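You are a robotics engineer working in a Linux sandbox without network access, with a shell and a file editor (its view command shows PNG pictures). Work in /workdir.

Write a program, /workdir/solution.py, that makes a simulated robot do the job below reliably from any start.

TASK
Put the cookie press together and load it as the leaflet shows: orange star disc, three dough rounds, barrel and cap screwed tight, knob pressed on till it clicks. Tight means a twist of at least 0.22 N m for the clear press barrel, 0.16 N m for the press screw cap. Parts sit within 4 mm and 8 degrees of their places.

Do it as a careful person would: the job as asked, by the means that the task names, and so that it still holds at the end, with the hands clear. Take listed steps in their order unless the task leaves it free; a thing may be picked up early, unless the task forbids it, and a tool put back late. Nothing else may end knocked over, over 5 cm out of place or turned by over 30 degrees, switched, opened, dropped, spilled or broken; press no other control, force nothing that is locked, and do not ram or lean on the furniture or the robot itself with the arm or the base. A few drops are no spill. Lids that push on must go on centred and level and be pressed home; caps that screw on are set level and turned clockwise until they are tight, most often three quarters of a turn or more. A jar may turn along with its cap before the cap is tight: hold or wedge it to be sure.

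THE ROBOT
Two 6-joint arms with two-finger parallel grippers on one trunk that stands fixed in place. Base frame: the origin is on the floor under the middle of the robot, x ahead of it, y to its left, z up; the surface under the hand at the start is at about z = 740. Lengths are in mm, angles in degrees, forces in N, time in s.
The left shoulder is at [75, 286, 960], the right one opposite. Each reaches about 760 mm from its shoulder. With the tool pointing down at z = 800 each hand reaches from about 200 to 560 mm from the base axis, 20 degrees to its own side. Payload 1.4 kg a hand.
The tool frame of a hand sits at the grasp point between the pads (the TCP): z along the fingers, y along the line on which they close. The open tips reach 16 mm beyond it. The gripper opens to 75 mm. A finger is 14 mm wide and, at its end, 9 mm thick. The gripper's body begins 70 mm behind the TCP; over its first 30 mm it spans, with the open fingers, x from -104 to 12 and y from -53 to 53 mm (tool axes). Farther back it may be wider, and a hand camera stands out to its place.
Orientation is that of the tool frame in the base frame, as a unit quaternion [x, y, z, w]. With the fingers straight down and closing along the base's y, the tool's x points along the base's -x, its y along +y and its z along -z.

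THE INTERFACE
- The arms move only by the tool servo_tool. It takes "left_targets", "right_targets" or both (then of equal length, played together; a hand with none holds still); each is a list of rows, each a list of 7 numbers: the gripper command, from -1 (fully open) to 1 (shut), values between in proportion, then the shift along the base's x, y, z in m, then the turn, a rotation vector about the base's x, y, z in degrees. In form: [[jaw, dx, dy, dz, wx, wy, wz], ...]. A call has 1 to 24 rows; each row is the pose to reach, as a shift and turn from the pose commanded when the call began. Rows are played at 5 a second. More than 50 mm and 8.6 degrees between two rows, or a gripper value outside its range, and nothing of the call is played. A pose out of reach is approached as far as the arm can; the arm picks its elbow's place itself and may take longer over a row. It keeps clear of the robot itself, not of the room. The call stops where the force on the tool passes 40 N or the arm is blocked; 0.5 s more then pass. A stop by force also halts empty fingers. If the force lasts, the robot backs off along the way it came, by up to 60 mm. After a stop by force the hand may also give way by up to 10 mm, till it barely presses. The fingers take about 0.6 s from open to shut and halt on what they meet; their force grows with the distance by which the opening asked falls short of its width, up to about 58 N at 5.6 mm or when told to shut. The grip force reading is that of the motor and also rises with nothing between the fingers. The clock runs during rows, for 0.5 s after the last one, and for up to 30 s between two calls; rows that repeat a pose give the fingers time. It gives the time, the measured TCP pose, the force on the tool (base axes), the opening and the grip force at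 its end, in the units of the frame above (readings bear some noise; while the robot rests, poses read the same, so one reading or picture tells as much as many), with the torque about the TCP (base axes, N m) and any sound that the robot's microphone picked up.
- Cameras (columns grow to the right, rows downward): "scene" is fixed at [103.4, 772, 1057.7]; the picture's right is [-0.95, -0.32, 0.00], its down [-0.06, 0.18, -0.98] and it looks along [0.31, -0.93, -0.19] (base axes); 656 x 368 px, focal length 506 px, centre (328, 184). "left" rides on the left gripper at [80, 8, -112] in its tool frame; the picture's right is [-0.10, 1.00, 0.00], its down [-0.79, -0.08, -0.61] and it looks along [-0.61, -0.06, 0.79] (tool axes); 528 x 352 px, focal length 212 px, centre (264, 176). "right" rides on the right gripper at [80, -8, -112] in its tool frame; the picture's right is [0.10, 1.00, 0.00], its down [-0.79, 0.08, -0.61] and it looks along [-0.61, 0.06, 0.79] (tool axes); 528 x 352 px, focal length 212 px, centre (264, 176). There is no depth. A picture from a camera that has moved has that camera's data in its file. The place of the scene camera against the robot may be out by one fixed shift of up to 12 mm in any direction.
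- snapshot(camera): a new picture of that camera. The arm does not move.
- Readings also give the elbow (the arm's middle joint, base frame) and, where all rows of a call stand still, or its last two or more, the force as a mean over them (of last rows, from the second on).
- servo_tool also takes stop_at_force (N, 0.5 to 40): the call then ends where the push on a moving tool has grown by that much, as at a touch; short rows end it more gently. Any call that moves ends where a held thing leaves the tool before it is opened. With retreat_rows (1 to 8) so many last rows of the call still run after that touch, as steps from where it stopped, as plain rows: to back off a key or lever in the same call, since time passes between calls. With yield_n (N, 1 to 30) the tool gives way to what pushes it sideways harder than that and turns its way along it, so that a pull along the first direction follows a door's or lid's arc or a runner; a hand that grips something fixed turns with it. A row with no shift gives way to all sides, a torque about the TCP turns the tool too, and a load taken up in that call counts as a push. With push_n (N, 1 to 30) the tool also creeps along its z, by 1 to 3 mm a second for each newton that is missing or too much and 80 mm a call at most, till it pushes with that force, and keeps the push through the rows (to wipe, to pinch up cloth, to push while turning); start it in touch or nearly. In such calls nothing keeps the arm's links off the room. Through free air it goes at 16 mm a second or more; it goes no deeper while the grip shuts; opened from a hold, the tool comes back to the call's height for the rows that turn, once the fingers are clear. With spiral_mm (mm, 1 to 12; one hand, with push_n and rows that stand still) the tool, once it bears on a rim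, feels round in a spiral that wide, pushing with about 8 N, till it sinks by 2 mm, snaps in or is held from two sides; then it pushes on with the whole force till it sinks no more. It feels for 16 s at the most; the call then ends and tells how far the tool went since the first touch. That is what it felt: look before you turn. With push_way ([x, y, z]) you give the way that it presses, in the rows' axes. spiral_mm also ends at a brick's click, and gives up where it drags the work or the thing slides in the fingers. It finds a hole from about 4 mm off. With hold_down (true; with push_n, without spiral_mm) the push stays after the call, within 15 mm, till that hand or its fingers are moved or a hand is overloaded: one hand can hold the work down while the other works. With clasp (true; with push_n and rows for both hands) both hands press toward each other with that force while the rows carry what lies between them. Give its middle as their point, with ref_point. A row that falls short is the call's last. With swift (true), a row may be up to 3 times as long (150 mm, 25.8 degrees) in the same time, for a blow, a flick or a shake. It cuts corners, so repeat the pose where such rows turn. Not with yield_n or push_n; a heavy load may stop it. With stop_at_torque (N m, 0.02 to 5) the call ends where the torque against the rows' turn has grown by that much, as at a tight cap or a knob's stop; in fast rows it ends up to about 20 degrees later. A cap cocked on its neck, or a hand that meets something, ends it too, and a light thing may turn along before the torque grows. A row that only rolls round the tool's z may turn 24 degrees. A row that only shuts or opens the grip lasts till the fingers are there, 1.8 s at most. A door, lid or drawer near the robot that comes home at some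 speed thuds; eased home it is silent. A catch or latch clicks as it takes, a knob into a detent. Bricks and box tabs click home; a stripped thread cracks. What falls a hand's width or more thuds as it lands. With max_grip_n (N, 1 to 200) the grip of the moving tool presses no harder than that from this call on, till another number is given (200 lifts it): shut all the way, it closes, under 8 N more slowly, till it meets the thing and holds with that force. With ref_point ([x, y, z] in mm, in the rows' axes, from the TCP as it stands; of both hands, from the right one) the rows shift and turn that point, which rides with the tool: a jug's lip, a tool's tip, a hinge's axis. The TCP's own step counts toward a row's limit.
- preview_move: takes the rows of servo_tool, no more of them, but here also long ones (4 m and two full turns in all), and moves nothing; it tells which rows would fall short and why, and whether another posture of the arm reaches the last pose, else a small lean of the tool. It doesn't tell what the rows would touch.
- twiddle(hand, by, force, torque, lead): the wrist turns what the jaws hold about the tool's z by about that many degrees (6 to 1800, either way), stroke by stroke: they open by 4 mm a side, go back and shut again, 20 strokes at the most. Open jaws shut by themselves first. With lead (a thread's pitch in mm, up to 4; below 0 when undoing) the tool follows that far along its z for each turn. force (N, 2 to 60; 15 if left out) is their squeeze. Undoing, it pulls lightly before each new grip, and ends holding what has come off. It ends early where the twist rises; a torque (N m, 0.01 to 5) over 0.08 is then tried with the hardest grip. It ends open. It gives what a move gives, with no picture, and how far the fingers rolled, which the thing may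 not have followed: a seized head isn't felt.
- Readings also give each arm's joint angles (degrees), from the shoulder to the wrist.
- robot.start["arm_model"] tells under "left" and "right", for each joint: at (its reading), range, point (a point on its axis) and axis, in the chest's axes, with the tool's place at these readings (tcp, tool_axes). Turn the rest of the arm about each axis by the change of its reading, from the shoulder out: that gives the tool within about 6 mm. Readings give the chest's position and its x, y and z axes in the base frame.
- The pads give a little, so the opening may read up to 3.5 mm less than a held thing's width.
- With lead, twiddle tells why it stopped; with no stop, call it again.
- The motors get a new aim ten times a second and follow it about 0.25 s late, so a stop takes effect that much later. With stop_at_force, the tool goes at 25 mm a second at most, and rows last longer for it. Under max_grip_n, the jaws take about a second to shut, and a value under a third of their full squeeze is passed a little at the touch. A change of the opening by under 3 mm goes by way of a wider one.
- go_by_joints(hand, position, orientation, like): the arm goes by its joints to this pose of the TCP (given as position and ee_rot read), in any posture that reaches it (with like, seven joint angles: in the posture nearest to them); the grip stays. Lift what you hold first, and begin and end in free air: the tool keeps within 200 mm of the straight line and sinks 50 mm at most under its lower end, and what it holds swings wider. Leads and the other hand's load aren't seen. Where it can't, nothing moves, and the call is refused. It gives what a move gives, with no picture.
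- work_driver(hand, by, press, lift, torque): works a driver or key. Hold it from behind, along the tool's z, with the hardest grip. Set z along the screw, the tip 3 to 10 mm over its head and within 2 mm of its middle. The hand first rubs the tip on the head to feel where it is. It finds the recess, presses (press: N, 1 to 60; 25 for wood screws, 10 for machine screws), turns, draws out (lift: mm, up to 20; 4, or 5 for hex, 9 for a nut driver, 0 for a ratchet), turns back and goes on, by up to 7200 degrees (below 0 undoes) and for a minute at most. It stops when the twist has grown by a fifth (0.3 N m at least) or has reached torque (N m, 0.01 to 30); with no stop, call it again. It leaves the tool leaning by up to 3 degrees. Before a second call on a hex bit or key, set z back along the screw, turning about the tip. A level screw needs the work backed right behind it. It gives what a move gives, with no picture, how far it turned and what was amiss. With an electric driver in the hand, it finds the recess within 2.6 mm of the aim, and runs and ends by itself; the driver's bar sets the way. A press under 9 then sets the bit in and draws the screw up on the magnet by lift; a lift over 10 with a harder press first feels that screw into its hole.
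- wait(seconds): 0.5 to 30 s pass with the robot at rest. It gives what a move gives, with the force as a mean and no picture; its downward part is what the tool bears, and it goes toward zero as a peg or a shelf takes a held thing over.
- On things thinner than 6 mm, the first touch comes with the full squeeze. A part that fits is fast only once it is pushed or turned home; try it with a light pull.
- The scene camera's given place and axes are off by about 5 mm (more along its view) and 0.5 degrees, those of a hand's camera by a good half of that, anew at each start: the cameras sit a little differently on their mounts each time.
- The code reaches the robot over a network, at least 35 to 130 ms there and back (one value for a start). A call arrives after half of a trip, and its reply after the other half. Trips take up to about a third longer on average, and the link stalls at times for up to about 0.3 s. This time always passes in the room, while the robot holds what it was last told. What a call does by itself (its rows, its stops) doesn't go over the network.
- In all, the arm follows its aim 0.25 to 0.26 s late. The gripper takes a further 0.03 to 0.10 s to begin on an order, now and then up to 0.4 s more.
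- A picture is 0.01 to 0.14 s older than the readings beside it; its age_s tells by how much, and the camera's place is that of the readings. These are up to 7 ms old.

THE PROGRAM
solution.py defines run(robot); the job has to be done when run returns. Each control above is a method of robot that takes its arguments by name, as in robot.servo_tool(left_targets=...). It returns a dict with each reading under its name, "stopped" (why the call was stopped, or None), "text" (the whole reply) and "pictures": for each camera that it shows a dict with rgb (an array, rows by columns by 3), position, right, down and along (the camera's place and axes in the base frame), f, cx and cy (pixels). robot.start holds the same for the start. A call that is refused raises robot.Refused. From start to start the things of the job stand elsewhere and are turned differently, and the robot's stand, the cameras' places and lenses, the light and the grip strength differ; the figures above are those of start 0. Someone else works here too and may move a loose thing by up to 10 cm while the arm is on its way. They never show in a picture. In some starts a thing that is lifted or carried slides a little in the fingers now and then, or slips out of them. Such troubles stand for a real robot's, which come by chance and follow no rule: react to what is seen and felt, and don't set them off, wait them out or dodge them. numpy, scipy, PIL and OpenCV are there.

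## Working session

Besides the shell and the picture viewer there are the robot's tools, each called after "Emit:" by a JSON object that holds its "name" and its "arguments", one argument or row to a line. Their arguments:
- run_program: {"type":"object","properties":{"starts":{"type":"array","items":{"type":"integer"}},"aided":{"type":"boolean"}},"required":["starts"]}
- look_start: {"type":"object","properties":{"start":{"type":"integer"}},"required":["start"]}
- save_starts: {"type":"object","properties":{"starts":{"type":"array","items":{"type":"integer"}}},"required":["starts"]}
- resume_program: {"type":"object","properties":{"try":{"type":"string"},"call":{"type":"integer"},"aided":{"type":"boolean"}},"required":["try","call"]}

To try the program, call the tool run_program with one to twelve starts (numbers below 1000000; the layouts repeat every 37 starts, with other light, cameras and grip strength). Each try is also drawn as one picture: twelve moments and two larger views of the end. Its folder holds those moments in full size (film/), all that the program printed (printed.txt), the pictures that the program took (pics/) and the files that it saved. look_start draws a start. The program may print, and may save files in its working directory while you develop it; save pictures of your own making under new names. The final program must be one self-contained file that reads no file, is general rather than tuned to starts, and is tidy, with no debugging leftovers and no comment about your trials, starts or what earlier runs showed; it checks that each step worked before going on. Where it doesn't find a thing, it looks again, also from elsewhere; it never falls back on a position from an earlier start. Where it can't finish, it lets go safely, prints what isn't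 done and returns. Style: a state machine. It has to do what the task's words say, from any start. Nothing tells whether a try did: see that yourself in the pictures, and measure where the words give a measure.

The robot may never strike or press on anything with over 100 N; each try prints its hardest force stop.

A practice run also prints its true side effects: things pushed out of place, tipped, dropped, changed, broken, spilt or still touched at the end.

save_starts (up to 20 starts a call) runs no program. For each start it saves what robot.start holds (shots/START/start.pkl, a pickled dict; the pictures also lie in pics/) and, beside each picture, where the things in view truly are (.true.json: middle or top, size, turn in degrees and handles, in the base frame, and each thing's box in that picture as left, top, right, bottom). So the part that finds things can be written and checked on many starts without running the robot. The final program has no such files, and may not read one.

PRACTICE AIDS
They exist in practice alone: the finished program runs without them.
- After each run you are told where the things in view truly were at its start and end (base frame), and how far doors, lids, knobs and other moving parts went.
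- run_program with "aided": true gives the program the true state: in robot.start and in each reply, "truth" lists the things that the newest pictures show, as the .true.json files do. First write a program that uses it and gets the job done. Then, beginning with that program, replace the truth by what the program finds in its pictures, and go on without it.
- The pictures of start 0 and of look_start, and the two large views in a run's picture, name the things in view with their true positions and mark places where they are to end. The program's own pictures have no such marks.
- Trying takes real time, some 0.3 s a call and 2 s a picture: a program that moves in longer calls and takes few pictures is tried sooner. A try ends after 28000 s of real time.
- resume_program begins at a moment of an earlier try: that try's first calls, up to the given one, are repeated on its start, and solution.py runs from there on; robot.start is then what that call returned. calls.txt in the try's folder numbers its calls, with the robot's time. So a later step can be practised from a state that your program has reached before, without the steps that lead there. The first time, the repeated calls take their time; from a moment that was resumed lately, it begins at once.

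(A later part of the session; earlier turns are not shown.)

```bash
cd /workdir; cat dev/ends.py; python3 dev/ends.py 069; for s in 215 217 218 220; do echo == $s; cat runs/069_start$s/printed.txt; ls runs/069_start$s/pics | wc -l; done
```

```text
import sys,glob,cv2,numpy as np
ims=[]
for d in sorted(glob.glob(f'/workdir/runs/{sys.argv[1]}_*')):
    p=sorted(glob.glob(d+'/pics/*.png'))[-1];im=cv2.imread(p)[20:280,134:394];im=cv2.resize(im,(320,320))
    cv2.putText(im,d.split('start')[1],(5,22),0,0.7,(0,255,255),2);ims.append(im)
while len(ims)%4: ims.append(0*ims[0])
cv2.imwrite('/workdir/tmp/m.png',np.vstack([np.hstack(ims[i:i+4]) for i in range(0,len(ims),4)]))
== 215
line_up: the left hand lost its load
170
== 217
tighten: the cap isn't tight yet
fetch: there is no way to take the knob
168
== 218
fetch: there is no way to take the knob
insert: the knob doesn't go in
180
== 220
feel_disc: the disc doesn't lie flat
158
```

View /workdir/tmp/m.png

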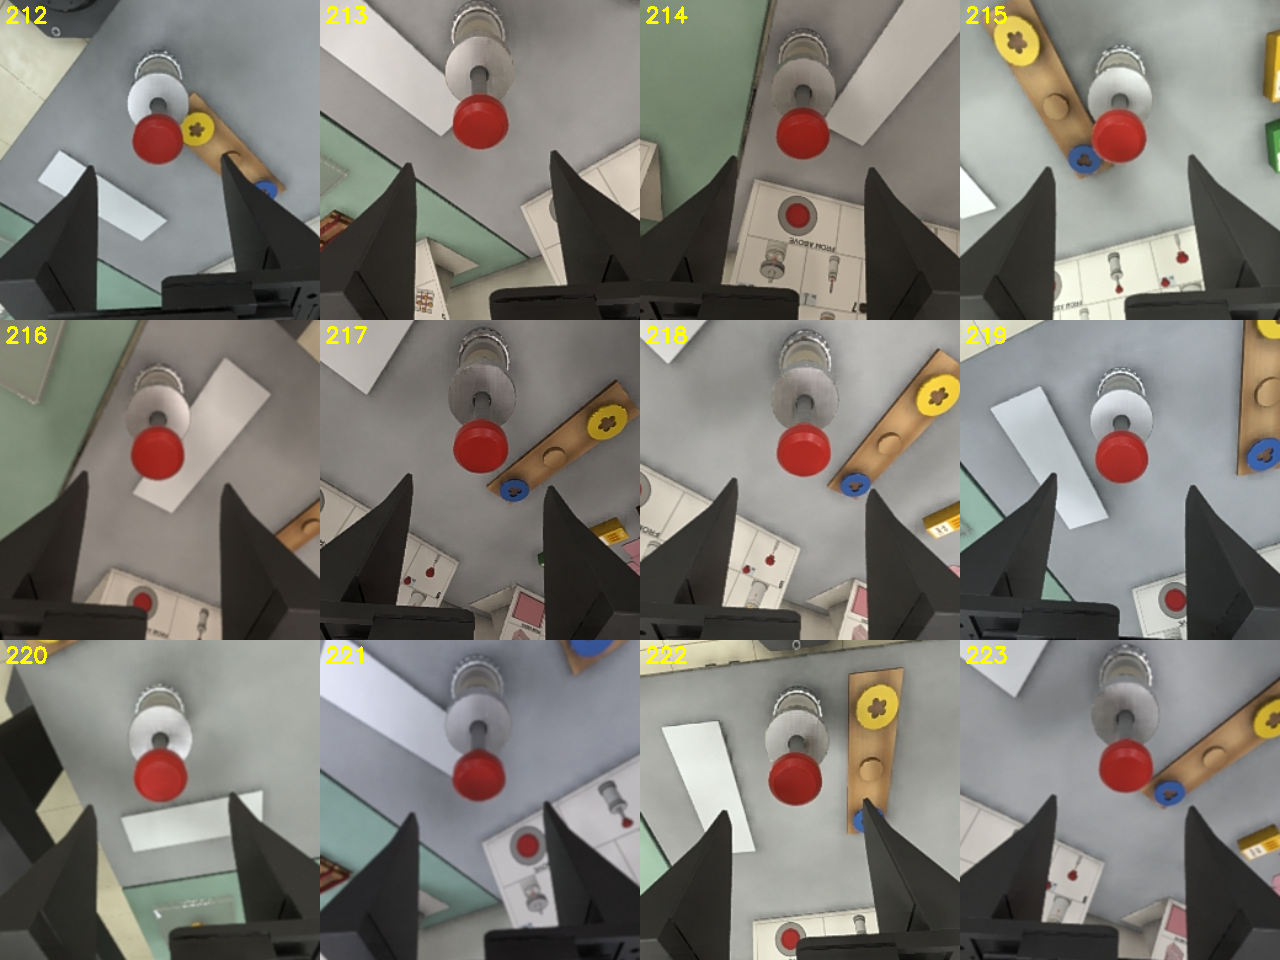

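View /workdir/runs/069_start220/film.png

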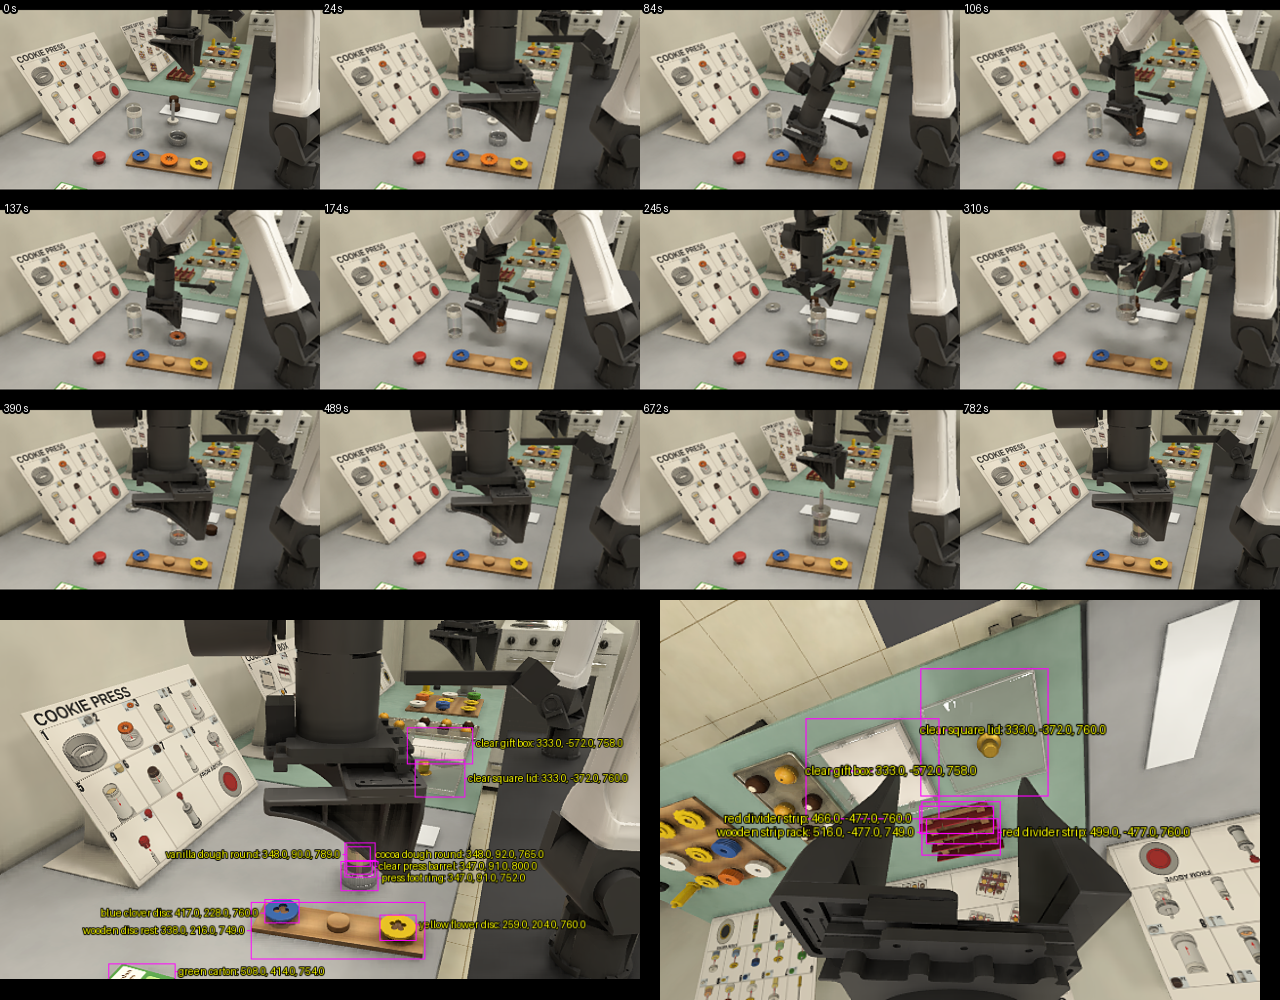

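```bash
cd /workdir; tail -95 runs/069_start218/calls.txt | cut -c1-200 | head -70; ls runs/069_start218/pics | tail -44 | grep png | tr '\n' ' '
```

```text
414 700.2 s servo_tool
415 703.1 s servo_tool
416 703.2 s snapshot
417 710.3 s servo_tool
418 715.4 s servo_tool
419 715.5 s snapshot
420 717.0 s servo_tool
421 719.2 s servo_tool
422 720.4 s servo_tool
423 720.5 s snapshot
424 721.7 s servo_tool
425 723.3 s servo_tool
426 725.0 s servo_tool
427 725.1 s snapshot
428 727.1 s servo_tool
429 728.5 s servo_tool
430 729.7 s servo_tool
431 730.9 s servo_tool
432 731.8 s servo_tool
433 732.7 s servo_tool
434 734.8 s servo_tool
435 734.9 s snapshot
436 736.0 s servo_tool
437 740.5 s servo_tool
438 740.6 s snapshot
439 741.9 s servo_tool
440 744.1 s servo_tool
441 745.5 s servo_tool
442 746.9 s servo_tool
443 748.4 s servo_tool
444 749.7 s servo_tool
445 751.0 s servo_tool
446 751.1 s snapshot
447 752.3 s servo_tool
448 753.7 s servo_tool
449 756.4 s servo_tool
450 756.5 s snapshot
451 758.5 s servo_tool
452 759.9 s servo_tool
453 761.1 s servo_tool
454 762.5 s servo_tool
455 763.5 s servo_tool
456 763.6 s snapshot
457 765.4 s servo_tool
458 766.9 s servo_tool
459 768.5 s servo_tool
460 769.6 s servo_tool
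461 771.0 s servo_tool
462 772.1 s servo_tool
463 772.2 s snapshot
464 773.9 s servo_tool
465 775.3 s servo_tool
466 776.7 s servo_tool
467 777.9 s servo_tool
468 779.3 s servo_tool
469 782.2 s servo_tool
470 782.3 s snapshot
471 784.0 s servo_tool
472 785.4 s servo_tool
473 786.6 s servo_tool
474 787.4 s servo_tool
475 788.6 s servo_tool
476 790.6 s servo_tool
477 790.7 s snapshot
478 792.1 s servo_tool
479 797.2 s servo_tool
480 798.2 s servo_tool
481 798.3 s snapshot
482 799.9 s servo_tool
483 805.0 s servo_tool
451_right.png 454_right.png 457_right.png 459_right.png 462_right.png 466_right.png 470_right.png 474_right.png 482_right.png 485_right.png 493_right.png 498_right.png 504_right.png 511_right.png 518_right.png 525_right.png 530_right.png 534_right.png 539_right.png 543_right.png 554_right.png 556_right.png 
```

```bash
cd /workdir; python3 - <<'E'
import cv2,numpy as np
ims=[]
for n in (482,485,493,498,504,511,518,525,530,534,539,543):
    im=cv2.imread(f'runs/069_start218/pics/{n}_right.png')[40:280,144:384];im=cv2.resize(im,(320,320),interpolation=cv2.INTER_CUBIC)
    cv2.putText(im,str(n),(5,22),0,0.7,(0,255,255),2);ims.append(im)
cv2.imwrite('tmp/m.png',np.vstack([np.hstack(ims[i:i+4]) for i in range(0,12,4)]))
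E
```

```text
(no output)
```

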